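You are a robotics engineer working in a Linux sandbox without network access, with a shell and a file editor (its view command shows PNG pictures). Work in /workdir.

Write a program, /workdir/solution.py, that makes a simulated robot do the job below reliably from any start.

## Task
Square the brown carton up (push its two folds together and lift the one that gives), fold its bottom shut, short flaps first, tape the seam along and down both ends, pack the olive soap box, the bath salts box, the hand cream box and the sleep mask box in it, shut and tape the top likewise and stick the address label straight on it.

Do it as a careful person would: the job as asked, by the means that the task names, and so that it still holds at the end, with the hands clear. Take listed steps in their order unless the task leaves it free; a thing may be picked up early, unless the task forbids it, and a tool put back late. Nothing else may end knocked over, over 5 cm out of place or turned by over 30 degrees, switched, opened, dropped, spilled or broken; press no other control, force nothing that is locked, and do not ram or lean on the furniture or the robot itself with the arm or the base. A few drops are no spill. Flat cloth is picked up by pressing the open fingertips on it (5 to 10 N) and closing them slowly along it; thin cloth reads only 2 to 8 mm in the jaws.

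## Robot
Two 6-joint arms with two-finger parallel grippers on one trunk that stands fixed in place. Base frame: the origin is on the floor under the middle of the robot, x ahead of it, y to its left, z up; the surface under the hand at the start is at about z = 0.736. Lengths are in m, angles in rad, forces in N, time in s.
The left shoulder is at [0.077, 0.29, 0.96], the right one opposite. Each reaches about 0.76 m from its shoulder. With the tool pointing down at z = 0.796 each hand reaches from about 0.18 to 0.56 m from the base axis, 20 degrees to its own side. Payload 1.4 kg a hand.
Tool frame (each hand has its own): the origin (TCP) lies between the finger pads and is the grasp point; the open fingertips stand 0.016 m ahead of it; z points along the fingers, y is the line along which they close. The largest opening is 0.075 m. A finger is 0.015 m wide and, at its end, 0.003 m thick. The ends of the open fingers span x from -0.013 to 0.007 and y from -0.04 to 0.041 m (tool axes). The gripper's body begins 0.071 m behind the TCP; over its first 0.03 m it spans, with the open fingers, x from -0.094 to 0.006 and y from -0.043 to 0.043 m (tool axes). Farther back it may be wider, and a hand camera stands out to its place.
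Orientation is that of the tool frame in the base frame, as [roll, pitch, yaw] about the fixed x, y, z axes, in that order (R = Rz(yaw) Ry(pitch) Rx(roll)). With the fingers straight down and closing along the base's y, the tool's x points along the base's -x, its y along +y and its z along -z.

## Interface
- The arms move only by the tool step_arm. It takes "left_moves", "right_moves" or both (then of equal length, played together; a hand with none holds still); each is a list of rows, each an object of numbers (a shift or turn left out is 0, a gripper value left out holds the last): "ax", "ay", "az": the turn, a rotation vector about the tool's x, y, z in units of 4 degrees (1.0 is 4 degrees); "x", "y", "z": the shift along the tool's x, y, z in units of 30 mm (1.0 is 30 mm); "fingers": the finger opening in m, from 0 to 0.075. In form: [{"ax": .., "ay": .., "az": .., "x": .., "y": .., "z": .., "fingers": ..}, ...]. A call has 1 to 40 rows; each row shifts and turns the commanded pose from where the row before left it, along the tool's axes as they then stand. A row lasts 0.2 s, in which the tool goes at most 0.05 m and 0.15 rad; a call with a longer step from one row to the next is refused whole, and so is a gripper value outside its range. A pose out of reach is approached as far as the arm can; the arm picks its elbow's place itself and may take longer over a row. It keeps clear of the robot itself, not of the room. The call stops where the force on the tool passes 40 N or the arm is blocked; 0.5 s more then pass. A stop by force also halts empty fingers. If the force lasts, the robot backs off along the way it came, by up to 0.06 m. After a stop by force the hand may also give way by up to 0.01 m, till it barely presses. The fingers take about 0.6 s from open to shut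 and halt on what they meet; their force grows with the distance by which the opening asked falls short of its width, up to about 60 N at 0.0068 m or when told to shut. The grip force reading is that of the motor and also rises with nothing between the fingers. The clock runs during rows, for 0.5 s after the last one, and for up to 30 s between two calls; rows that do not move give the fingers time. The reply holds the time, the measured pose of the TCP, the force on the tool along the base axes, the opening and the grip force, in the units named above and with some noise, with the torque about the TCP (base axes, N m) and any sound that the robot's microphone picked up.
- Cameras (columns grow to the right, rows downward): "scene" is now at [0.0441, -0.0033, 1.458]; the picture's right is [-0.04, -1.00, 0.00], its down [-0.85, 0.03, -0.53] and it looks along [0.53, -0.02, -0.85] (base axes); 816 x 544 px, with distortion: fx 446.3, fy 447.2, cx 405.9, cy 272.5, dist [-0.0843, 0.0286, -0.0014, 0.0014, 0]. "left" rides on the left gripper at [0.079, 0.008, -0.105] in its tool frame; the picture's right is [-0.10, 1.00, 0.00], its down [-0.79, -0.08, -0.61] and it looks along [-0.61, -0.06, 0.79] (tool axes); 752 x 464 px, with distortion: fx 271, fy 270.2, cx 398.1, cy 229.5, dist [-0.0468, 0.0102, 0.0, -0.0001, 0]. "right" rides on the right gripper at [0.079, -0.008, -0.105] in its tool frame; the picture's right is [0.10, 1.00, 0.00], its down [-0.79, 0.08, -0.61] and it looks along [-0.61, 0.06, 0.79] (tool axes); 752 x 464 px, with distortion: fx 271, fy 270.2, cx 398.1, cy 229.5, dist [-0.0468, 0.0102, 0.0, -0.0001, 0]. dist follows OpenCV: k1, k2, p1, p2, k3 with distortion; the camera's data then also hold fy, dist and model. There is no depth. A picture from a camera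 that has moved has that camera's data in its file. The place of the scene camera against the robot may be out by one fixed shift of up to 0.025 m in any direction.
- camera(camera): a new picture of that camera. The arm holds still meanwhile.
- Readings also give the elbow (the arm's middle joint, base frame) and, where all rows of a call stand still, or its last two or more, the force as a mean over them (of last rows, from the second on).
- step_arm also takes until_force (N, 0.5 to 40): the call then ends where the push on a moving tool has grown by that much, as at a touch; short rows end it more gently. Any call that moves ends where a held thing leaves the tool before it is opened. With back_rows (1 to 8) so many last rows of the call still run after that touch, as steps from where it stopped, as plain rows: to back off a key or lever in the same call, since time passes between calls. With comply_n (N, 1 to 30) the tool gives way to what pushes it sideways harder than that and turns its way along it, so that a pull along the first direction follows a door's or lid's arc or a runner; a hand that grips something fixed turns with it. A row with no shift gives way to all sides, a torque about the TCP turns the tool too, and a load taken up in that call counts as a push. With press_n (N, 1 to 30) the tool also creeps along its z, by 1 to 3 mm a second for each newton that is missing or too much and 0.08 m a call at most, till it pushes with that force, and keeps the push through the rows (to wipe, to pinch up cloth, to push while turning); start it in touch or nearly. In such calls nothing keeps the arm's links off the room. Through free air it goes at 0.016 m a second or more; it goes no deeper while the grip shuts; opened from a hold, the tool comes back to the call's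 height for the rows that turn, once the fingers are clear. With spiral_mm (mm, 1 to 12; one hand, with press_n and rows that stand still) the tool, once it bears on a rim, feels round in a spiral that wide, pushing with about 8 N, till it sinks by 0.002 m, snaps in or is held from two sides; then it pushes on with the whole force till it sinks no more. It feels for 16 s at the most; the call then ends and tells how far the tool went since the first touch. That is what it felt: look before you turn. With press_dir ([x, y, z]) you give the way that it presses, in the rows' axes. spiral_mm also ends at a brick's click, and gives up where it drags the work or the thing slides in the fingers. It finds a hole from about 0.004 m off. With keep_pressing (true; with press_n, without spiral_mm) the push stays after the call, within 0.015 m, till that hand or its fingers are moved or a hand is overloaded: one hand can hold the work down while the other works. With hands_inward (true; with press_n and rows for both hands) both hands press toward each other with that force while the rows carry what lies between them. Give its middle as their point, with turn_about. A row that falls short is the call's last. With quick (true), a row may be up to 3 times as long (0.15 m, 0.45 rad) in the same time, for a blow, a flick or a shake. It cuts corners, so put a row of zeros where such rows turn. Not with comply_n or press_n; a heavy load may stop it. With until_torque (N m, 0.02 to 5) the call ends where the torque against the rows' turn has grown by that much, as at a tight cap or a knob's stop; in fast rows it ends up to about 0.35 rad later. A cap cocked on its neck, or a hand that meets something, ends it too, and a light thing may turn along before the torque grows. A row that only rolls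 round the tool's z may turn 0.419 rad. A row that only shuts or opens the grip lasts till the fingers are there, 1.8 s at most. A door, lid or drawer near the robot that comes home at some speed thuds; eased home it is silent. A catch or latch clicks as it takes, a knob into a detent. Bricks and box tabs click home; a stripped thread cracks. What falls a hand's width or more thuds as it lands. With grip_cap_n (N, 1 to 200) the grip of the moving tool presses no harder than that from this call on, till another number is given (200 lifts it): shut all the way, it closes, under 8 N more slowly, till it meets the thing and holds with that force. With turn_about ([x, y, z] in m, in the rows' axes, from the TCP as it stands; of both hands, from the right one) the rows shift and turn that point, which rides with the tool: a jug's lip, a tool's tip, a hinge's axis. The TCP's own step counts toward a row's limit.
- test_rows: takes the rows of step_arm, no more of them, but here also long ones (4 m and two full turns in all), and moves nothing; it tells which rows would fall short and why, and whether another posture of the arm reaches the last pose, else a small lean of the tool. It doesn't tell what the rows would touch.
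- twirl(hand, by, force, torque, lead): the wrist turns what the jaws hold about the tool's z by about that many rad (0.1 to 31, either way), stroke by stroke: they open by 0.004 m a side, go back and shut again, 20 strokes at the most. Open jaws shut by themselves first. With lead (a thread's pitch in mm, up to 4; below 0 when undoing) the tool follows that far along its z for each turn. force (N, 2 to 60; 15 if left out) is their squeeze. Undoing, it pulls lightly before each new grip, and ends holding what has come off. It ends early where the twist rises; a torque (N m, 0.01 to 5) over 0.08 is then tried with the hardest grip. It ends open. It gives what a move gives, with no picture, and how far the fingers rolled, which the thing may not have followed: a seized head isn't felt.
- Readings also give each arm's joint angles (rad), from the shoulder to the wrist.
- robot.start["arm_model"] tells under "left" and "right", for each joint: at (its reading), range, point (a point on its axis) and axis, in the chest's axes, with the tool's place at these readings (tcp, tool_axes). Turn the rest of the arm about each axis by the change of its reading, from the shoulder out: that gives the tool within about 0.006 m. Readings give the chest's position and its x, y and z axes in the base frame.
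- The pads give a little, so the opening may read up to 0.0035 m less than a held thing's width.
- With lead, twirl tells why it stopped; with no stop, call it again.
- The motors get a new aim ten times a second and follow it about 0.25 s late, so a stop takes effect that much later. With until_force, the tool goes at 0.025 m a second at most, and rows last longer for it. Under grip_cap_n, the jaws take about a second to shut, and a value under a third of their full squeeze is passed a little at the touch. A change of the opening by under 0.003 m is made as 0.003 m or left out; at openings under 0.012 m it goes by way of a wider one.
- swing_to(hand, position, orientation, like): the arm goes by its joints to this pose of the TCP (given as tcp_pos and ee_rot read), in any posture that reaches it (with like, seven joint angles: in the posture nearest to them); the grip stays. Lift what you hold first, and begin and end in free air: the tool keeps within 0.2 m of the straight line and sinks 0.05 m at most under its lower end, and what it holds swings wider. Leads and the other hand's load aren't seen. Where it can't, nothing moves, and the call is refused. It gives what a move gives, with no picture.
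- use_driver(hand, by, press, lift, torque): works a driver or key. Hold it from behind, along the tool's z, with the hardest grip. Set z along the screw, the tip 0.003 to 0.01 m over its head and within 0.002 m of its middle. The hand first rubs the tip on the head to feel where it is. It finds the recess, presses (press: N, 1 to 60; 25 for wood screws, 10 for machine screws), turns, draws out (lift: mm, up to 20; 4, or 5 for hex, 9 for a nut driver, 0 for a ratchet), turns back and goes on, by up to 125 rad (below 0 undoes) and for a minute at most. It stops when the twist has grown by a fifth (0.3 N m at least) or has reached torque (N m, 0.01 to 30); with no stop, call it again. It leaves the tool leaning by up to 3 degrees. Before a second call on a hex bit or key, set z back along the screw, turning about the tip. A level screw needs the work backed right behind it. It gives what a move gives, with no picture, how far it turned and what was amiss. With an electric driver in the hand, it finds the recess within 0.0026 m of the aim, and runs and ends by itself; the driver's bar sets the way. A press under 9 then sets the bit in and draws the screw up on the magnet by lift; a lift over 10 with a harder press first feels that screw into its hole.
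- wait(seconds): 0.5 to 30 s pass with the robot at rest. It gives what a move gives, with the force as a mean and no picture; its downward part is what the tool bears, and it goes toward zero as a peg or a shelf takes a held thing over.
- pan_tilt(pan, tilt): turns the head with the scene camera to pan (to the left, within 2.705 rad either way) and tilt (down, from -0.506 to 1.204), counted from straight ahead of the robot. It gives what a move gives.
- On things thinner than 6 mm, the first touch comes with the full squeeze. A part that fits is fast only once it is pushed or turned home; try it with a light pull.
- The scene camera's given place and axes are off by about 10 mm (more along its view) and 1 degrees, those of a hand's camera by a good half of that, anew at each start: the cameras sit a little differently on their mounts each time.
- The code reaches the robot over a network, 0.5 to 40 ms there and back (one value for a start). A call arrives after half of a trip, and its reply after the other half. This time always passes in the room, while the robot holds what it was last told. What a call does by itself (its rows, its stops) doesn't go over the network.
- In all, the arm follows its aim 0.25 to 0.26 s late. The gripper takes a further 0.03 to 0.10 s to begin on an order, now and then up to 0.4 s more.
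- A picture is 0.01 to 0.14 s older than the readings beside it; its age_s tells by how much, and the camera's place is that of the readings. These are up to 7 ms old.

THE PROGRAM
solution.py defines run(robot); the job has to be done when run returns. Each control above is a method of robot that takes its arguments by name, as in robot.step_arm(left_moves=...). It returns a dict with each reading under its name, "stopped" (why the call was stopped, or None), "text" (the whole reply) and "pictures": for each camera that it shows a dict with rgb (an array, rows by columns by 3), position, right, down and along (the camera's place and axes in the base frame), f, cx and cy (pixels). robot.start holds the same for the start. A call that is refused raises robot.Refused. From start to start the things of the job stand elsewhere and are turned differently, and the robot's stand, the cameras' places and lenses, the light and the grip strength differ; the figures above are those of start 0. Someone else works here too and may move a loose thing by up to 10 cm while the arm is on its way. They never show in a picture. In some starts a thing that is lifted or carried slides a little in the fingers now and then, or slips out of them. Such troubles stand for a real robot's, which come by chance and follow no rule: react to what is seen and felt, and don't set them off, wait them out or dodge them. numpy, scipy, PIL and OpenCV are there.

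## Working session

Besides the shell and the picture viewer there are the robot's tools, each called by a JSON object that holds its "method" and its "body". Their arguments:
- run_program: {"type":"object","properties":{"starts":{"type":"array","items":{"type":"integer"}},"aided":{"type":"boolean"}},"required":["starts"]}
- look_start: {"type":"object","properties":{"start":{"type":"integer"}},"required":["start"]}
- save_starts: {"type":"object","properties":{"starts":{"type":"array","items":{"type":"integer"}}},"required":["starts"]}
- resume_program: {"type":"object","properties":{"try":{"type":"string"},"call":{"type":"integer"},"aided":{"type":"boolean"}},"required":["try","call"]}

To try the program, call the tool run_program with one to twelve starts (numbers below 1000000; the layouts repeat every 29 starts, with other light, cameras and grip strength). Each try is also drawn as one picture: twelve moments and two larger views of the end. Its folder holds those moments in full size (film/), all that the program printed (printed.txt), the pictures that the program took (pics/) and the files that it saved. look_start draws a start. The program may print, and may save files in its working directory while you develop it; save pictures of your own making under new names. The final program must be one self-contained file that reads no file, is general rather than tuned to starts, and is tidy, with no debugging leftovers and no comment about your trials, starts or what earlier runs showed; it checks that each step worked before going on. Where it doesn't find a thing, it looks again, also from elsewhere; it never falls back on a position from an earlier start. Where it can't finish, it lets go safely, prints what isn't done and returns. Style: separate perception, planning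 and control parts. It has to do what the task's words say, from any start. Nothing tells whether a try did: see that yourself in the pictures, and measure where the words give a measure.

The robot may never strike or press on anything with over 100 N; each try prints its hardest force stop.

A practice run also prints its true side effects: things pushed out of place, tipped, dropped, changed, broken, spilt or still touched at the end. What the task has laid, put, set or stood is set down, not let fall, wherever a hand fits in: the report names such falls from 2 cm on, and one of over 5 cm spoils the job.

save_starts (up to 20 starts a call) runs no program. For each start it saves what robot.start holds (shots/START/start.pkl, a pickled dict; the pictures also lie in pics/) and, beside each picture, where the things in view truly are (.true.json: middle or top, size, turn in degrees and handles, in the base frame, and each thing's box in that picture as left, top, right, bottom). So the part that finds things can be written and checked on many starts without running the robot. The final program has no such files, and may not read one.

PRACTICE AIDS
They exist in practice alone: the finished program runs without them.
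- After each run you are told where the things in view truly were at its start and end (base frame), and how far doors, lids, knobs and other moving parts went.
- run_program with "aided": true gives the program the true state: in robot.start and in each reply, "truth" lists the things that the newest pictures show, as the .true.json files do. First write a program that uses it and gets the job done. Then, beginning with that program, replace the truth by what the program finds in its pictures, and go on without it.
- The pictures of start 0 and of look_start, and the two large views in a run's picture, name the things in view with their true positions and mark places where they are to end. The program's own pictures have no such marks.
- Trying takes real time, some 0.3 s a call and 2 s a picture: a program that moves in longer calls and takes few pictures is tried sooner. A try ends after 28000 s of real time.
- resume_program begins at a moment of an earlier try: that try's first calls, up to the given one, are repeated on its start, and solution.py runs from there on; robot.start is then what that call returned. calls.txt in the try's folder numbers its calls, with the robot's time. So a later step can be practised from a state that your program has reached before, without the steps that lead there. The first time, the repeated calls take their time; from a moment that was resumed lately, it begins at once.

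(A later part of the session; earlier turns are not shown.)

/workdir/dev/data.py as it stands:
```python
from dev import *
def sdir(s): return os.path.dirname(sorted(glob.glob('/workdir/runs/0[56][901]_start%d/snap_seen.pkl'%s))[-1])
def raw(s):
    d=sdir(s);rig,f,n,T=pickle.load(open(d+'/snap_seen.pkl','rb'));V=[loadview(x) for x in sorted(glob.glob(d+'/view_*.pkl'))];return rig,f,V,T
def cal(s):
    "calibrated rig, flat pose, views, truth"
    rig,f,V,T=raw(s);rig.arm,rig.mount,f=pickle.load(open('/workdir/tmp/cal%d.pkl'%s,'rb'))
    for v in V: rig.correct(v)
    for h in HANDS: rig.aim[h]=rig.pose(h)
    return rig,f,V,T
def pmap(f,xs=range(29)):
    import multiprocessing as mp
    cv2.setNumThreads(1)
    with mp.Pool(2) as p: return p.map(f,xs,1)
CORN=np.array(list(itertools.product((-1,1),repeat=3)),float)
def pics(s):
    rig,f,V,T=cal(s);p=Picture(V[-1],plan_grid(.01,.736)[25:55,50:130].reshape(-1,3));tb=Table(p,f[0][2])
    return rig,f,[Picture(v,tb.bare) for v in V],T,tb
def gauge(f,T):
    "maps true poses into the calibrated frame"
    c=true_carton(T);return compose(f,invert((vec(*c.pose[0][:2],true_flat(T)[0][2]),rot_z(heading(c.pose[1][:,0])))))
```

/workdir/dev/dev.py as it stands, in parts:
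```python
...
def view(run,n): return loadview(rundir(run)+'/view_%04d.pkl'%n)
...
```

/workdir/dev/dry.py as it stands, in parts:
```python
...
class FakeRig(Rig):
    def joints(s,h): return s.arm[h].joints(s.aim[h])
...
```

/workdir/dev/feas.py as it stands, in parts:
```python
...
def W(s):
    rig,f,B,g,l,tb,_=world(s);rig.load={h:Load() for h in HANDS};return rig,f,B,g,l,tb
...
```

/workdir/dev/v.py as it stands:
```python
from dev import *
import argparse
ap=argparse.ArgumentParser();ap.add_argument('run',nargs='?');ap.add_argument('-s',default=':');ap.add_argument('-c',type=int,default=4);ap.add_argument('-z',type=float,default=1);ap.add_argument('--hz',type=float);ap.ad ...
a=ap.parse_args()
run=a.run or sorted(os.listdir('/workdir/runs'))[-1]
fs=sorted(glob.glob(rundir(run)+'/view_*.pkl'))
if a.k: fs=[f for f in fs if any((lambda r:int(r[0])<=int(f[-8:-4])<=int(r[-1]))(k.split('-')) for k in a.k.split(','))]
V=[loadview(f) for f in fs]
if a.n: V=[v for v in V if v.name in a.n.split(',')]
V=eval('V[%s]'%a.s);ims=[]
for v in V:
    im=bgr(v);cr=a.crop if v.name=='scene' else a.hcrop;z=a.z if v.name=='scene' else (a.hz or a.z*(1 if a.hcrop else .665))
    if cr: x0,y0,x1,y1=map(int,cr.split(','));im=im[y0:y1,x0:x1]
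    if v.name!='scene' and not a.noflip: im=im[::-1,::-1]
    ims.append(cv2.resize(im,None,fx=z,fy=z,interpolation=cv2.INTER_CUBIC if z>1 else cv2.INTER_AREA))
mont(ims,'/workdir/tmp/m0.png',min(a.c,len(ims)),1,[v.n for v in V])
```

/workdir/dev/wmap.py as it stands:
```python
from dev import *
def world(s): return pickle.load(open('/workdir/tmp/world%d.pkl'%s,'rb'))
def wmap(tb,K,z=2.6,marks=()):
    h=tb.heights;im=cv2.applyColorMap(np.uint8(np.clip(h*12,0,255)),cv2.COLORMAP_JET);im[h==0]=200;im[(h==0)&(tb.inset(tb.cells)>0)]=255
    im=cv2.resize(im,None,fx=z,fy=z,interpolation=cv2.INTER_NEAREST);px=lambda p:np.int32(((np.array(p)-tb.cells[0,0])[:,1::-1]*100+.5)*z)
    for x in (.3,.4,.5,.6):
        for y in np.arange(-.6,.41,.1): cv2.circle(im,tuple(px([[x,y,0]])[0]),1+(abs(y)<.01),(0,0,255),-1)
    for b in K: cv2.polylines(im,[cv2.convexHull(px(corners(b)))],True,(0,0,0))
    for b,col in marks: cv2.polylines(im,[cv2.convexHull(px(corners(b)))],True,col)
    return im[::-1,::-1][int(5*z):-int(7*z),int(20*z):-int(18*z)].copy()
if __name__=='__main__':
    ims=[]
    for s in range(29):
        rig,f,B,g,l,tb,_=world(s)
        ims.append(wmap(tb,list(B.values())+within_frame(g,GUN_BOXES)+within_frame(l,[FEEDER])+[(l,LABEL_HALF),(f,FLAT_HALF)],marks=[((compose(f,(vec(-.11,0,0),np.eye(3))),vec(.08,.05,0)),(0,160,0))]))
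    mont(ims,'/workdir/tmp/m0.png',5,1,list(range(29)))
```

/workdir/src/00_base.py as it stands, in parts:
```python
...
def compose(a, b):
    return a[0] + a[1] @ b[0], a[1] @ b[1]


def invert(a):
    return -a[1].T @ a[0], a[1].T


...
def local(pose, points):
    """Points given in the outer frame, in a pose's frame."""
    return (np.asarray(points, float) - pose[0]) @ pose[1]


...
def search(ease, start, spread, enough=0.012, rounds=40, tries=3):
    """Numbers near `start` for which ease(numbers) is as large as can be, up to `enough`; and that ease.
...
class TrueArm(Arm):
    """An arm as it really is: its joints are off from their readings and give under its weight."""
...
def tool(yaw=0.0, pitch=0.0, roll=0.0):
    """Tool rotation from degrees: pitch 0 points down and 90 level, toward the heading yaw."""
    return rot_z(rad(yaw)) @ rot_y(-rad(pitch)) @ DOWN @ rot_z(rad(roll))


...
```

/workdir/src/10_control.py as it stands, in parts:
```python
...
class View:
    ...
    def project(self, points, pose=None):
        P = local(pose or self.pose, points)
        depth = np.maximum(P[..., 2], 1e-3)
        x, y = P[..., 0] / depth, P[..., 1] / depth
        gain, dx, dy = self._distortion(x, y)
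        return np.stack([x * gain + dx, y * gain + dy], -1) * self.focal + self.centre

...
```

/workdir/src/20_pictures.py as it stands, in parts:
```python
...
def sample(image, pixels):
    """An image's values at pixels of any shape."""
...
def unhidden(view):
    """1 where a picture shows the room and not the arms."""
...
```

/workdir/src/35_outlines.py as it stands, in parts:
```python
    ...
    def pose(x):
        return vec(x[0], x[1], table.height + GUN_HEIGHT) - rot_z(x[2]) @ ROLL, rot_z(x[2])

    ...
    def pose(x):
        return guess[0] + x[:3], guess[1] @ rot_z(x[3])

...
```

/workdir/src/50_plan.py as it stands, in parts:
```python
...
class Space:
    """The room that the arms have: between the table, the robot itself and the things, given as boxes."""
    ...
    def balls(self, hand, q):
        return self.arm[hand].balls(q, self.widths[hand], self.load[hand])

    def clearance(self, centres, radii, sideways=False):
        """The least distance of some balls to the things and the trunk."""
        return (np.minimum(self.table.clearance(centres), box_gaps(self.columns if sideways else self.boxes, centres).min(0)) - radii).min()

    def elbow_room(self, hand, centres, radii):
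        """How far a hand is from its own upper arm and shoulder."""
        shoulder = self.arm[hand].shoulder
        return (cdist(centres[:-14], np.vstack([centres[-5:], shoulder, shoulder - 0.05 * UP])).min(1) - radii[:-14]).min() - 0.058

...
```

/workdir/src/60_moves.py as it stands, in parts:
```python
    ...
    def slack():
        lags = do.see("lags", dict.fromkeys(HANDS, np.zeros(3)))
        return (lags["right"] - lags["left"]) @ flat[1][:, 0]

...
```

```bash
cd /workdir
cat src/20_pictures.py src/35_outlines.py
```

```text
# ======================================================================================
# Perception: colours, the table and what stands on it
# ======================================================================================

def sample(image, pixels):
    """An image's values at pixels of any shape."""
    flat = np.clip(np.reshape(pixels, (-1, 2)), -10, 1e4).astype(np.float32)
    padded = np.zeros((len(flat) // 256 * 256 + 256, 2), np.float32)
    padded[:len(flat)] = flat
    values = cv2.remap(image, padded.reshape(-1, 256, 2), None, cv2.INTER_LINEAR, borderValue=0)
    return values.reshape((-1,) + image.shape[2:])[:len(flat)].reshape(np.shape(pixels)[:-1] + image.shape[2:])


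def log_colours(view, blur=0.7):
    return np.log(cv2.GaussianBlur(view.rgb.astype(np.float32), (0, 0), blur) + 6)


def shades(view, blur=0.9):
    """Brightness, warmth and greenness of each pixel, on a log scale, so that a colour cast only shifts them."""
    return log_colours(view, blur) @ np.float32([(1 / 3, 1, -0.5), (1 / 3, 0, 1), (1 / 3, -1, -0.5)])


def likeness(colours, colour, hue=0.09, light=0.35):
    """1 where log colours are like a colour, falling to 0; differences in brightness count less."""
    difference = colours - np.float32(colour)
    brightness = difference.mean(-1)
    tint = norm(difference - brightness[..., None], axis=-1)
    return np.exp(-0.5 * ((tint / hue) ** 2 + (brightness / light) ** 2)).astype(np.float32)


def within(values, low, high, soft):
    """1 between two bounds and 0 outside, with slopes that wide."""
    return np.clip(np.minimum(values - low, high - values) / soft + 0.5, 0, 1).astype(np.float32)


def unhidden(view):
    """1 where a picture shows the room and not the arms."""
    rows, columns = view.rgb.shape[:2]
    rays = view.rays(np.stack(np.meshgrid(np.arange(1.5, columns, 4), np.arange(1.5, rows, 4)), -1))
    rays /= norm(rays, axis=-1, keepdims=True)
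    mask = np.ones(rays.shape[:2], np.float32)
    for hand, (centres, radii) in view.balls.items():
        first = len(hand_balls(0)) if hand == view.name else 0
        to = centres[first:] - view.pose[0]
        mask *= (rays @ to.T < np.sqrt(np.maximum(np.sum(to ** 2, 1) - (radii[first:] + 0.006) ** 2, 0))).all(-1)
    mask = cv2.resize(mask, (columns, rows), interpolation=cv2.INTER_NEAREST)
    if view.name != "scene":
        pose, width = view.hands[view.name], view.widths[view.name]
        body = [(x, y, z) for x in (-0.09, 0.004) for y in (-0.05, 0.05) for z in (-0.09, -0.066)]
        parts = [body] + [[(x, s * (width / 2 + y), z) for x, y, z in (
            (0.012, -0.005, 0.022), (0.012, 0.011, 0.022), (0.0, 0.042, -0.06), (0.0, -0.005, -0.07),
            (-0.08, -0.005, -0.07), (-0.015, -0.005, 0.016))] for s in (-1, 1)]
        for part in parts:
            corners = np.clip(view.project(place(pose, part)), -2000, 2000).astype(np.int32)
            cv2.fillConvexPoly(mask, cv2.convexHull(corners), 0)
    mask[:3] = mask[-3:] = mask[:, :3] = mask[:, -3:] = 0
    return mask


def plan_grid(pitch, height):
    """Points of a level grid over all that the arms reach."""
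    x, y = np.meshgrid(np.arange(0.1, 1.0, pitch), np.arange(-1.0, 0.7, pitch), indexing="ij")
    return np.stack([x, y, np.full_like(x, height)], -1)


def coolest_common(values):
    """Of some shades, the coolest that is common: that of the table top."""
    bins = np.arange(-1.5, 1.5, 0.02)
    counts = ndimage.gaussian_filter1d(np.histogram(values[:, 1], bins)[0].astype(float), 2)
    peaks = (counts == ndimage.maximum_filter1d(counts, 5)) & (counts > 0.25 * counts.max())
    return np.median(values[np.abs(values[:, 1] - bins[peaks.argmax()]) < 0.1], 0)


class Picture:
    """A view with its shades counted from that of the table, which shows at some of the points `bare`."""

    def __init__(self, view, bare, usual=None):
        self.view, self.open, plain = view, unhidden(view), shades(view)
        pixels = view.project(bare)
        values = sample(plain, pixels)[sample(self.open, pixels) > 0.99]
        self.base = coolest_common(values) if len(values) > 40 else np.zeros(3) if usual is None else usual
        self.light, self.warm, self.green = np.moveaxis(plain - np.float32(self.base), -1, 0).copy()

    def table(self):
        return within(self.warm + 0.08 * self.light, -0.075, 0.07, 0.04) * within(self.green, -0.055, 0.055, 0.04) * within(self.light, -0.7, 0.33, 0.1)

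    def board(self):
        return within(self.warm, 0.42, 2.0, 0.2) * within(self.green, -0.15, 0.25, 0.1)

    def white(self):
        return within(self.warm, 0.1, 0.4, 0.05) * within(self.green, -0.09, 0.09, 0.04) * within(self.light, 0.1, 3.0, 0.2)

    def dark(self):
        return within(self.warm, 0.05, 0.25, 0.04) * within(self.green, -0.09, 0.09, 0.04) * within(self.light, -3.0, -0.3, 0.15)

    def red(self):
        return within(self.warm, 0.5, 4.0, 0.2) * within(self.green, -2.0, -0.15, 0.1)

    def orange(self):
        return within(self.warm, 0.88, 4.0, 0.15) * within(self.green, -0.15, 2.0, 0.1)

    def print_of(self, name):
        """1 where the main colour of one of the goods shows."""
        warm, green = self.warm, self.green
        margins = ((green - 0.12, green - 0.33 * warm - 0.02),
                   (-0.11 - green, 0.3 - warm, -green + 0.5 * warm - 0.05),
                   (warm - 0.6, 0.3 * (green + 0.1 * self.light - 0.13), 0.33 * warm - green),
                   (-0.1 - warm, green - 0.5 * warm + 0.03))[GOODS.index(name)]
        return within(np.min(margins, 0), 0.0, 9.0, 0.03)


class Table:
    """The table top's height and outline, and the room that is taken by whatever stands on it."""

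    CELL, LEVELS = 0.01, 30

    def __init__(self, picture, height):
        self.height, self.cells = height, plan_grid(self.CELL, height)
        seen = sample(picture.table() * picture.open, picture.view.project(self.cells)) > 0.5
        labels, _ = ndimage.label(ndimage.binary_opening(seen, np.ones((3, 3))))
        sizes = np.bincount(labels.ravel(), minlength=2)
        sizes[0] = 0
        top = (sizes > max(150, sizes.max() / 8))[labels]
        if not top.any():
            raise Unfinished("the table is not in sight")
        self.bare = self.cells[top]
        self.outline = ConvexHull(self.bare[:, :2]).equations
        self.carve([picture])

    def inset(self, points):
        """How far inside the table's outline points are."""
        return -(np.asarray(points)[..., :2] @ self.outline[:, :2].T + self.outline[:, 2]).max(-1)

    def carve(self, pictures, known=()):
        """Find the room taken by things other than the known boxes.

        Wherever a camera sees through to the table or to a low known thing nothing is, and nothing floats above that."""
        behind = np.maximum.accumulate(self.inset(self.cells) > 0.03, 0)
        for pose, half in known:
            behind &= (np.abs(local(pose, self.cells)) - half)[..., :2].max(-1) > 0.015
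        points = self.cells[behind][:, None] + np.outer(np.arange(self.LEVELS) + 0.8, self.CELL * UP)
        empty = np.zeros(points.shape[:2], bool)
        for picture in pictures:
            clear, low = np.float32(picture.table() > 0.5), 0 * picture.open
            for pose, half in known:
                if half[2] < 0.025 and local(picture.view.pose, corners((pose, half)))[:, 2].min() > 0.03:
                    cv2.fillConvexPoly(low, cv2.convexHull(np.int32(picture.view.project(corners((pose, half + 0.006))))), 1)
            pixels = picture.view.project(points)
            empty |= sample(cv2.erode(clear * picture.open, np.ones((5, 5))), pixels) > 0.5
            empty[:, 7:] |= sample(cv2.erode((clear + low) * picture.open, np.ones((5, 5))), pixels[:, 7:]) > 0.5
        self.heights = np.zeros(behind.shape, int)
        self.heights[behind] = np.minimum.accumulate(~empty, 1).sum(1)
        self.heights = ndimage.grey_opening(self.heights, (2, 2))
        air = np.arange(self.LEVELS + 12) >= self.heights[..., None]
        self.distances = (ndimage.distance_transform_edt(air) - ndimage.distance_transform_edt(~air) - air) * self.CELL

    def clearance(self, points):
        """How far points are from the unknown things."""
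        return ndimage.map_coordinates(self.distances, ((points - self.cells[0, 0]) / self.CELL - 0.8 * UP).T, order=1, mode="nearest")


# ======================================================================================
# Perception: the goods, the tape gun and the label, by their outlines
# ======================================================================================

def covered(view, image, parts):
    """The sum of an image over the outline of some convex parts, given by their corners."""
    outlines = [np.clip(view.project(part), -500, 1500) for part in parts]
    pixels = np.vstack(outlines)
    (x0, y0), (x1, y1) = np.maximum(pixels.min(0), 0).astype(int), np.maximum(pixels.max(0) + 2, 0).astype(int)
    window = image[y0:y1, x0:x1]
    mask = np.zeros(window.shape, np.uint8)
    for outline in outlines if mask.size else ():
        cv2.fillConvexPoly(mask, cv2.convexHull(np.int32(8 * (outline - (x0, y0)) + 0.5)), 1, shift=3)
    return float(np.vdot(window, mask))


def facing(pictures, point, count):
    """The pictures that show a point best: unhidden, from near and from above."""
    def worth(picture):
        view, away = picture.view, picture.view.pose[0] - point
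        shown = sample(picture.open, view.project(point + 0.03 * CORNERS)).mean()
        return (shown * max(unit(away)[2], 0.2)) ** 2 * view.focal[0] / max(norm(away), 0.3)

    return sorted((picture for picture in pictures if worth(picture) > 0), key=worth, reverse=True)[:count]


def fit_outline(shape, sights, starts, spread, prior=0.01):
    """The numbers at which the parts shape(numbers) cover the most evidence, and the mean evidence under them.

    A sight is a picture, its evidence from -1 to 1, and the indices of the parts that this is about."""
    def sums(x, images):
        parts = shape(x)
        return vec(*(covered(picture.view, image, [parts[k] for k in which]) for (picture, _, which), image in zip(sights, images)))

    evidence, shown = [picture.open * image for picture, image, _ in sights], [picture.open for picture, _, _ in sights]
    areas = sums(starts[0], shown) + 200
    weights = 1 / np.sqrt(areas) / np.sqrt(areas).sum()

    def cover(x):
        return 0.001 / prior * weights @ sums(x, evidence)

    x, _ = max((search(cover, start, spread, np.inf, 15 + 4 * len(start), 1) for start in starts), key=lambda fits: fits[1])
    return x, weights @ sums(x, evidence) / (weights @ (sums(x, shown) + 50))


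def plan_view(pictures, mask, grid):
    """The mean of a mask over the pictures that show each point of a grid."""
    total, count = np.zeros((2,) + grid.shape[:-1], np.float32)
    for picture in pictures:
        pixels = picture.view.project(grid)
        total += sample(mask(picture) * picture.open, pixels)
        count += sample(picture.open, pixels)
    return total / (count + 0.15 * len(pictures))


def peak(grid, scores):
    return grid[np.unravel_index(scores.argmax(), scores.shape)]


def find_goods(name, pictures, table, known=None):
    """One of the boxes as it lies on the table: pose, with x along its length, and half sizes; or None.

    A box that is `known` has kept its size and the face that it lies on."""
    grid = plan_grid(0.005, table.height + 0.025)
    votes = plan_view(pictures, lambda picture: picture.print_of(name), grid) * (table.inset(grid) > -0.02)
    votes = cv2.GaussianBlur(votes, (0, 0), 3) - cv2.GaussianBlur(votes, (0, 0), 12)
    votes -= cv2.dilate(plan_view(pictures, Picture.red, grid), np.ones((19, 19)))
    middle = peak(grid, votes if known is None else votes / (1 + (norm(grid - known[0][0], axis=-1) / 0.2) ** 2))
    sights = []
    for picture in facing(pictures, middle, 6):
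        foreign = [picture.print_of(other) for other in GOODS if other != name] + [picture.dark()] + [picture.board()] * (name != GOODS[2])
        table_top = cv2.morphologyEx(picture.table(), cv2.MORPH_OPEN, np.ones((5, 5)))
        sights.append((picture, np.maximum(0.4 - 0.6 * np.max(foreign, 0) - 1.2 * table_top, 2 * picture.print_of(name) - 1), [0]))
    if not sights or votes.max() < 0.08:
        return None

    def box(x):
        return (vec(x[0], x[1], table.height + x[5]), rot_z(x[2])), np.abs(x[3:]) if known is None else known[1]

    half = vec(0.038, 0.022, 0.016) if known is None else known[1]
    x, quality = fit_outline(lambda x: [corners(box(x))], sights, [(*middle[:2], yaw, *half) for yaw in rad([0, 60, 120])],
                             (0.012, 0.012, 0.5, *[0.004 if known is None else 0.0] * 3))
    if x[4] > x[3]:
        x[2:5] = x[2] + SQUARE, x[4], x[3]
    return box(x) if quality > 0.3 else None


def gun_sights(pictures, pose):
    """The evidence for the tape gun near a pose: for its handle with its roll, and for its handle with its hub."""
    sights = []
    for picture in facing(pictures, pose[0], 4):
        red, orange, table = picture.red(), picture.orange(), picture.table()
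        hub = local(pose, picture.view.pose[0])[2] > 0.04
        sights += [(picture, 1.4 * np.maximum(red, orange) - 0.6 * table - 0.4, [0, 1]), (picture, 1.7 * red - 0.3 * table - 0.7, [0, 2][:1 + hub])]
    return sights


def find_gun(pictures, table):
    """The pose of the tape gun as it lies on the table, or None."""
    grid = plan_grid(0.005, table.height + 2 * GUN_HEIGHT)
    red, orange = (plan_view(pictures, mask, grid) * (table.inset(grid) > -0.1) for mask in (Picture.red, Picture.orange))
    hub = peak(grid, cv2.GaussianBlur(red, (0, 0), 4) * cv2.GaussianBlur(orange, (0, 0), 9))
    yaw = max(rad(np.arange(0, 360, 4)), key=lambda yaw: sample(red, (place(
        (hub, rot_z(yaw)), HANDLE[0][0] - ROLL + np.outer(np.linspace(-0.06, 0.06, 20), X)) - grid[0, 0])[:, 1::-1] / 0.005).sum())

    def pose(x):
        return vec(x[0], x[1], table.height + GUN_HEIGHT) - rot_z(x[2]) @ ROLL, rot_z(x[2])

    sights = gun_sights(pictures, pose((*hub[:2], yaw)))
    if not sights:
        return None
    x, quality = fit_outline(lambda x: [place(pose(x), part) for part in GUN_PARTS], sights, [(*hub[:2], yaw)], (0.01, 0.01, 0.1), 0.002)
    return pose(x) if quality > 0.45 else None


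def find_rectangle(grid, inside, around, half):
    """The pose in a level grid of the rectangle that best holds one mask and is ringed by another, and how well, up to 2."""
    pitch = grid[1, 0, 0] - grid[0, 0, 0]
    steps = np.arange(-int(norm(half) / pitch) - 6, int(norm(half) / pitch) + 7) * pitch
    offsets = np.stack(np.meshgrid(steps, steps, [0.0], indexing="ij"), -1)[:, :, 0]
    fits = []
    for yaw in rad(np.arange(-90, 90, 3)):
        beyond = (np.abs(offsets @ rot_z(yaw)) - half)[..., :2].max(-1)
        scores = sum(cv2.filter2D(np.float32(mask), -1, np.float32(kernel / kernel.sum()))
                     for mask, kernel in ((inside, beyond < 0), (around, (beyond > 0) & (beyond < 0.022))))
        fits.append(((peak(grid, scores), rot_z(yaw)), scores.max()))
    return max(fits, key=lambda one: one[1])


def fit_label(pictures, guess, spread):
    """The label's pose near a guess, level, with the spread of its x, y, z and turn; or None."""
    def pose(x):
        return guess[0] + x[:3], guess[1] @ rot_z(x[3])

    sights = [(picture, 2 * cv2.morphologyEx(picture.white(), cv2.MORPH_CLOSE, np.ones((11, 11))) - 1, [0])
              for picture in facing(pictures, guess[0], 4)]
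    if not sights:
        return None
    x, quality = fit_outline(lambda x: [corners((pose(x), LABEL_HALF))], sights, [np.zeros(4)], spread, 0.002)
    return pose(x) if quality > 0.4 else None


def find_label(pictures, table):
    """The label's pose on its feeder, or None."""
    grid = plan_grid(0.005, table.height + 2 * FEEDER[1][2])
    white, dark = (plan_view(pictures, mask, grid) * (table.inset(grid) > 0) for mask in (Picture.white, Picture.dark))
    return fit_label(pictures, find_rectangle(grid, white - dark / 2, dark - white, LABEL_HALF)[0], (0.01, 0.01, 0.0005, 0.15))


def find_flat_carton(picture, table):
    """The flat carton's rough pose, or None: on the table under its middle, x from the fold beside the upper short wall."""
    grid = plan_grid(0.005, table.height + 0.01)
    pixels = picture.view.project(grid)
    board = sample(picture.board() * within(picture.light, -0.6, 0.4, 0.2), pixels) * (table.inset(grid) > -0.02)
    board = np.where(sample(picture.open, pixels) > 0.5, board, 0.3)
    (middle, R), score = find_rectangle(grid, board, -board, FLAT_HALF)

    def slit_light(pose):
        lines = [[(x, y, 0.012) for y in np.arange(0.06, 0.115, 0.004)] for x in (SHORT - LONG) / 2 + np.arange(-0.016, 0.017, 0.001)]
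        return sum(sample(picture.light, picture.view.project(place(pose, lines * vec(1, s, 1)))).mean(1).min() for s in (-1, 1))

    return min(((middle - 0.01 * UP, rot_z(half) @ R) for half in (0, np.pi)), key=slit_light) if score > 0.45 else None
```

```bash
cd /workdir && ls runs/062_start14/sense_* | xargs -n1 basename | tr '\n' ' '; python3 dev/v.py 062_start14 -k 75-245 -n scene -c 4 -z 0.9 --crop 230,40,680,440
```

```text
sense_0061.pkl sense_0080.pkl sense_0091.pkl sense_0110.pkl sense_0125.pkl sense_0129.pkl sense_0141.pkl sense_0150.pkl sense_0163.pkl sense_0179.pkl sense_0183.pkl sense_0194.pkl sense_0202.pkl sense_0242.pkl 
```

View /workdir/tmp/m0.png

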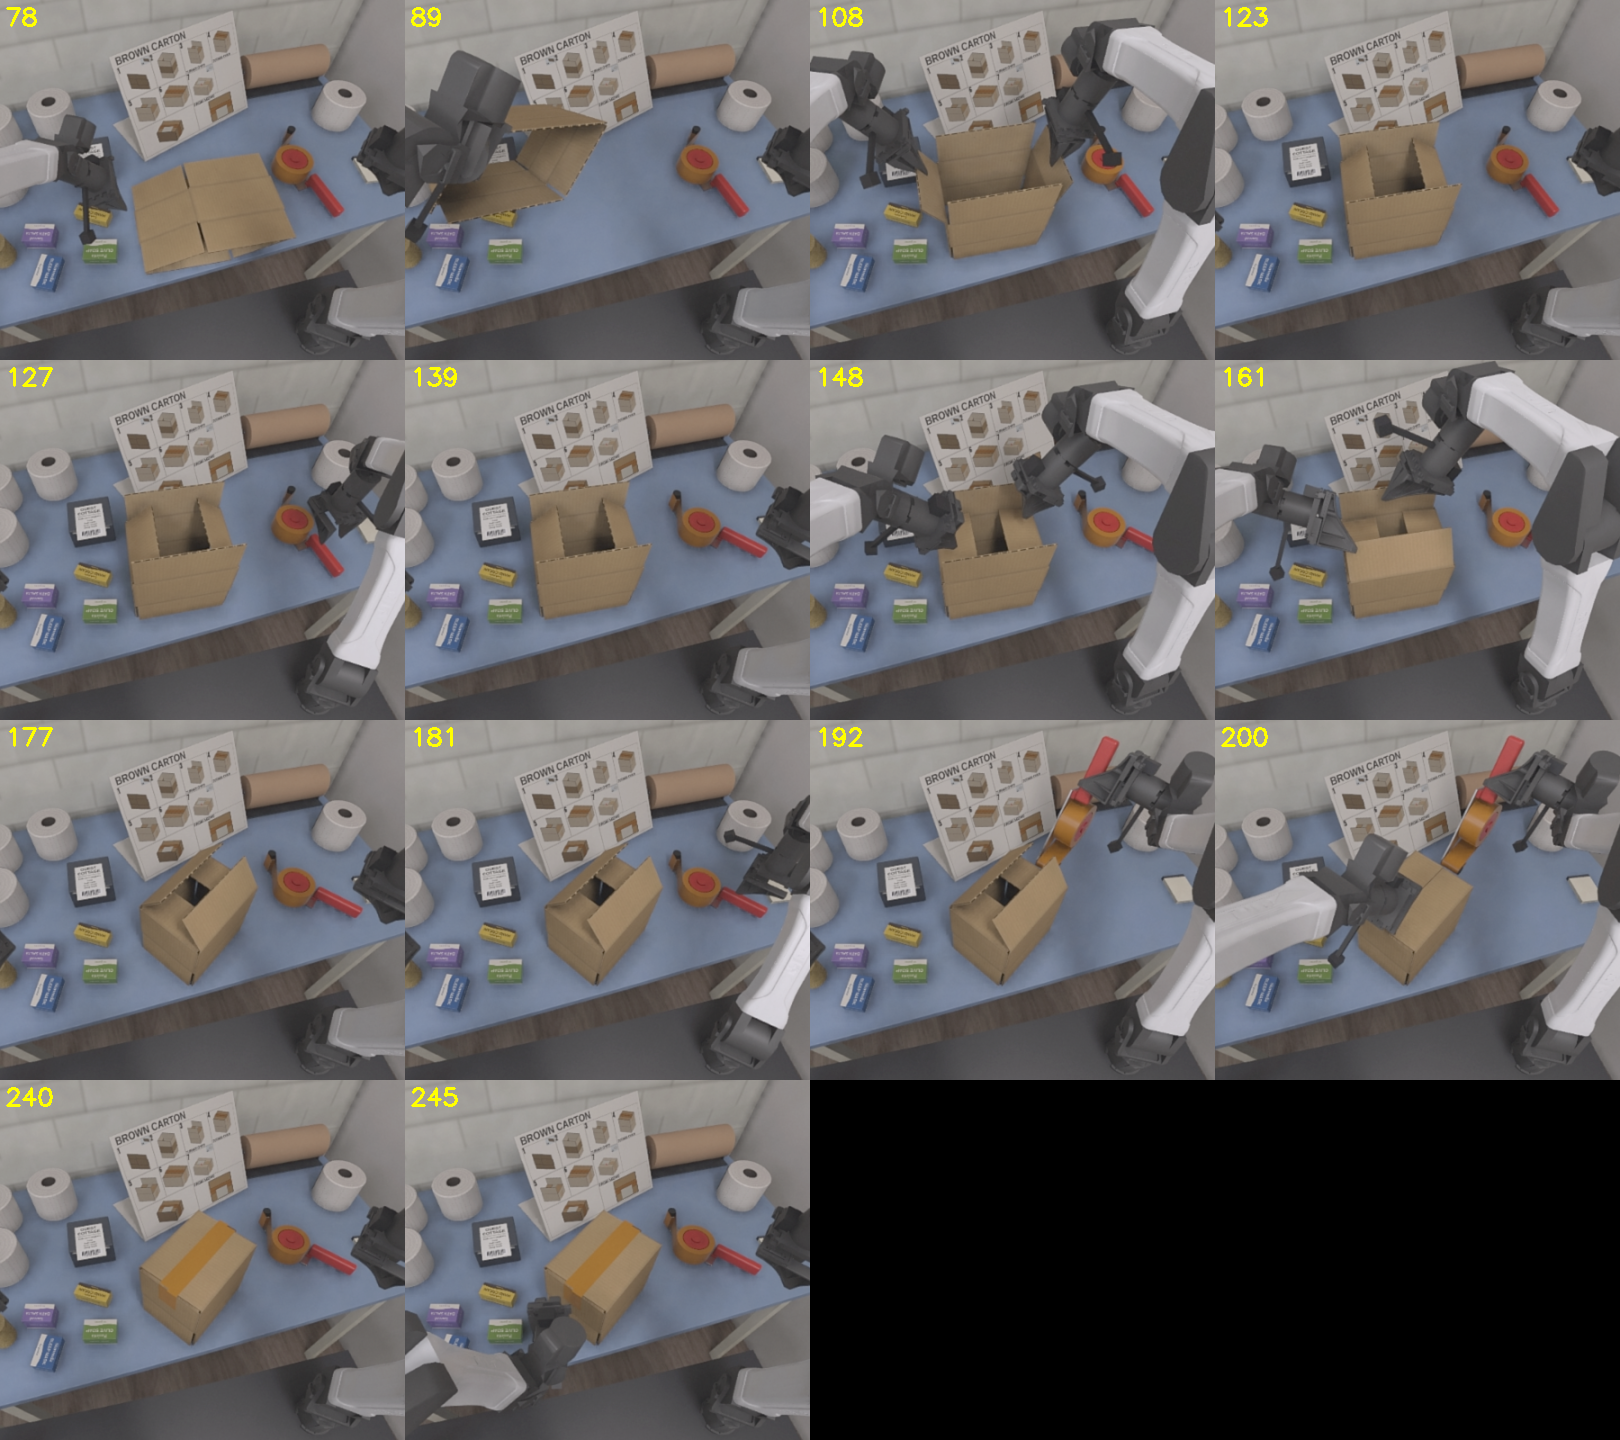

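```bash
cd /workdir && cat > tmp/watch.py <<'E'
import sys;sys.path.insert(0,'/workdir/dev')
from feas import *
rig,f,B,g,l,tb=W(14)
V={v.name:v for v in [view('062_start14',n) for n in (139,140,141)]}
work=np.array(list(itertools.product(np.linspace(.25,.65,5),np.linspace(-.38,.04,6),(.74,.87,1.0))))
goods=np.array(list(itertools.product(np.linspace(.3,.68,5),np.linspace(.05,.35,4),(.76,))))
gun=np.array(list(itertools.product(np.linspace(.35,.68,5),np.linspace(-.62,-.4,4),(.78,))))
hang=np.array(list(itertools.product(np.linspace(.38,.58,3),np.linspace(-.12,.15,3),(.88,1.08))))
def hid(pts,c,r):
    e=V['scene'].pose[0];d=pts-e;L=norm(d,axis=1);d=d/L[:,None];t=np.clip(d@(c-e).T,0,L[:,None])
    return np.clip(1-(norm(e+d[:,None]*t[...,None]-c,axis=2)-r).min(1)/.03,0,1).mean()
for h in HANDS:
    v=V[h];rel=compose(invert(v.hands[h]),v.pose);v.balls={};op=cv2.GaussianBlur(unhidden(v),(0,0),8);arm=TrueArm(h);sp=Space(rig,tb,[])
    def sc(x,verbose=False):
        P=(x[:3],tool(*x[3:]));q=arm.joints(P);c,r=arm.balls(q,OPEN);cam=compose(P,rel)
        vis=lambda p:(sample(op,v.project(p,cam))*(local(cam,p)[:,2]>.05)).mean()
        t=dict(work=vis(work),hang=vis(hang),own=vis(goods if h=='left' else gun),hw=hid(work,c,r),ho=hid(goods if h=='left' else gun,c,r),slack=arm.slack(P),low=(c[:,2]-r).min(),y=(SIDE[h]*c[:,1]-r).min(),self=min(sp.elbow_room(h,c,r),sp.clearance(c,r)))
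        if verbose: print(h,np.round(x,2),{k:round(float(a),2) for k,a in t.items()},np.round(q,2),cam[0].round(2))
        return t['work']+.2*t['hang']*(h=='right')+.1*t['own']-2*t['hw']-.5*t['ho']-3*max(0,.25-t['slack'])-10*max(0,1.01-t['low'])-5*max(0,(.17 if h=='left' else .0)-t['y'])-10*max(0,.04-t['self'])-3*max(0,.55-q[2])-5*max(0,(c[:,1]+r)[:45].max()+.42)*(h=='right')
    sc(np.r_[WATCH[h][0],(-55,10,0) if h=='left' else (-20,10,-65)],1)
    for st in ([(.27,.22,1.05,-62,40,0),(.25,.3,1.1,-60,40,-40)] if h=='left' else [(.3,-.5,1.05,70,38,60),(.3,-.5,1.05,10,30,-50)]):
        sc(search(sc,st,(.04,.04,.04,20,12,25),9,40,1)[0],1)
E
python3 tmp/watch.py
```

```text
left [  0.25   0.24   1.03 -55.    10.     0.  ] {'work': 0.2, 'hang': 0.23, 'own': 0.89, 'hw': 0.0, 'ho': 0.21, 'slack': 0.11, 'low': 0.97, 'y': 0.14, 'self': 0.06} [ 0.35 -0.25  1.82  1.42  1.47 -0.61] [0.2  0.32 1.11]
left [  0.25   0.52   1.   -21.55  47.42   4.91] {'work': 1.0, 'hang': 0.93, 'own': 1.0, 'hw': 0.0, 'ho': 0.0, 'slack': 0.27, 'low': 0.97, 'y': 0.27, 'self': 0.07} [-1.17 -0.01  1.86  1.26  0.74 -1.61] [0.14 0.58 1.  ]
left [  0.27   0.52   1.01 -19.    51.    12.08] {'work': 1.0, 'hang': 0.93, 'own': 1.0, 'hw': 0.0, 'ho': 0.0, 'slack': 0.32, 'low': 0.97, 'y': 0.26, 'self': 0.07} [-1.15 -0.04  1.86  1.22  0.69 -1.64] [0.16 0.59 1.01]
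right [  0.24  -0.47   1.03 -20.    10.   -65.  ] {'work': 0.36, 'hang': 0.02, 'own': 0.77, 'hw': 0.0, 'ho': 0.05, 'slack': 0.17, 'low': 0.97, 'y': 0.23, 'self': 0.06} [-0.61 -0.21  1.81  1.37  1.53 -1.39] [ 0.16 -0.52  1.13]
right [ 0.27 -0.54  1.   21.74 50.77 -2.22] {'work': 0.87, 'hang': 0.91, 'own': 0.84, 'hw': 0.0, 'ho': 0.0, 'slack': 0.26, 'low': 0.97, 'y': 0.28, 'self': 0.07} [-1.19  0.1   1.76  1.28  0.68 -1.6 ] [ 0.14 -0.6   1.  ]
right [ 0.28 -0.55  0.99 24.54 51.55 -2.2 ] {'work': 0.88, 'hang': 0.9, 'own': 0.84, 'hw': 0.0, 'ho': 0.0, 'slack': 0.26, 'low': 0.97, 'y': 0.29, 'self': 0.06} [-1.16  0.2   1.69  1.28  0.67 -1.64] [ 0.15 -0.61  0.99]
```

```bash
cd /workdir && sed -i "s/return t\['work'\]+/return -2*max(0,1.14-cam[0][2])-1.5*max(0,.3-cam[0][0])-1.0*max(0,abs(cam[0][1]+.16)-.46)+t['work']+/; s/(.25,.3,1.1,-60,40,-40)\]/(.35,.25,1.1,-60,30,-90),(.35,.25,1.1,-60,30,30)]/; s/(.3,-.5,1.05,10,30,-50)\]/(.35,-.55,1.05,40,30,90),(.35,-.55,1.05,40,30,0)]/" tmp/watch.py && python3 tmp/watch.py | cut -c1-230
```

```text
left [  0.25   0.24   1.03 -55.    10.     0.  ] {'work': 0.2, 'hang': 0.23, 'own': 0.89, 'hw': 0.0, 'ho': 0.21, 'slack': 0.11, 'low': 0.97, 'y': 0.14, 'self': 0.06} [ 0.35 -0.25  1.82  1.42  1.47 -0.61] [0.2  0.32 1.11]
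left [  0.44   0.21   1.33 -43.99  70.65  79.3 ] {'work': 0.99, 'hang': 0.94, 'own': 0.29, 'hw': 0.0, 'ho': 0.0, 'slack': 0.36, 'low': 0.97, 'y': 0.17, 'self': 0.07} [ 0.06 -0.03  0.95  1.09  0.91 -1.66] [0.42 0.33 1.35]
left [  0.46   0.2    1.31 -55.04  73.71  78.98] {'work': 0.99, 'hang': 0.83, 'own': 0.2, 'hw': 0.0, 'ho': 0.0, 'slack': 0.3, 'low': 0.97, 'y': 0.17, 'self': 0.07} [ 0.    0.03  1.02  0.99  0.67 -1.76] [0.47 0.32 1.33]
left [  0.47   0.19   1.31 -56.68  76.69  81.65] {'work': 1.0, 'hang': 0.83, 'own': 0.19, 'hw': 0.0, 'ho': 0.0, 'slack': 0.3, 'low': 0.97, 'y': 0.17, 'self': 0.07} [-0.    0.03  1.08  0.87  0.62 -1.76] [0.49 0.32 1.33]
right [  0.24  -0.47   1.03 -20.    10.   -65.  ] {'work': 0.36, 'hang': 0.02, 'own': 0.77, 'hw': 0.0, 'ho': 0.05, 'slack': 0.17, 'low': 0.97, 'y': 0.23, 'self': 0.06} [-0.61 -0.21  1.81  1.37  1.53 -1.39] [ 0.16 -0.52  1.13]
right [  0.41  -0.53   1.13  17.38  50.37 -40.96] {'work': 0.81, 'hang': 0.64, 'own': 0.34, 'hw': 0.0, 'ho': 0.0, 'slack': 0.27, 'low': 0.97, 'y': 0.28, 'self': 0.06} [-0.79  0.19  1.18  1.26  0.82 -1.6 ] [ 0.3  -0.62  1.15]
right [  0.34  -0.51   1.05  30.04  64.31 204.16] {'work': 0.81, 'hang': 0.92, 'own': 0.73, 'hw': 0.0, 'ho': 0.0, 'slack': 0.26, 'low': 0.97, 'y': 0.29, 'self': 0.06} [-1.13  0.2   1.85  1.27  0.46  1.8 ] [ 0.3  -0.57  1.17]
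right [  0.4   -0.52   1.15  16.87  52.34 -44.73] {'work': 0.83, 'hang': 0.59, 'own': 0.29, 'hw': 0.0, 'ho': 0.0, 'slack': 0.28, 'low': 0.97, 'y': 0.28, 'self': 0.07} [-0.79  0.11  1.23  1.26  0.8  -1.63] [ 0.29 -0.61  1.17]
```

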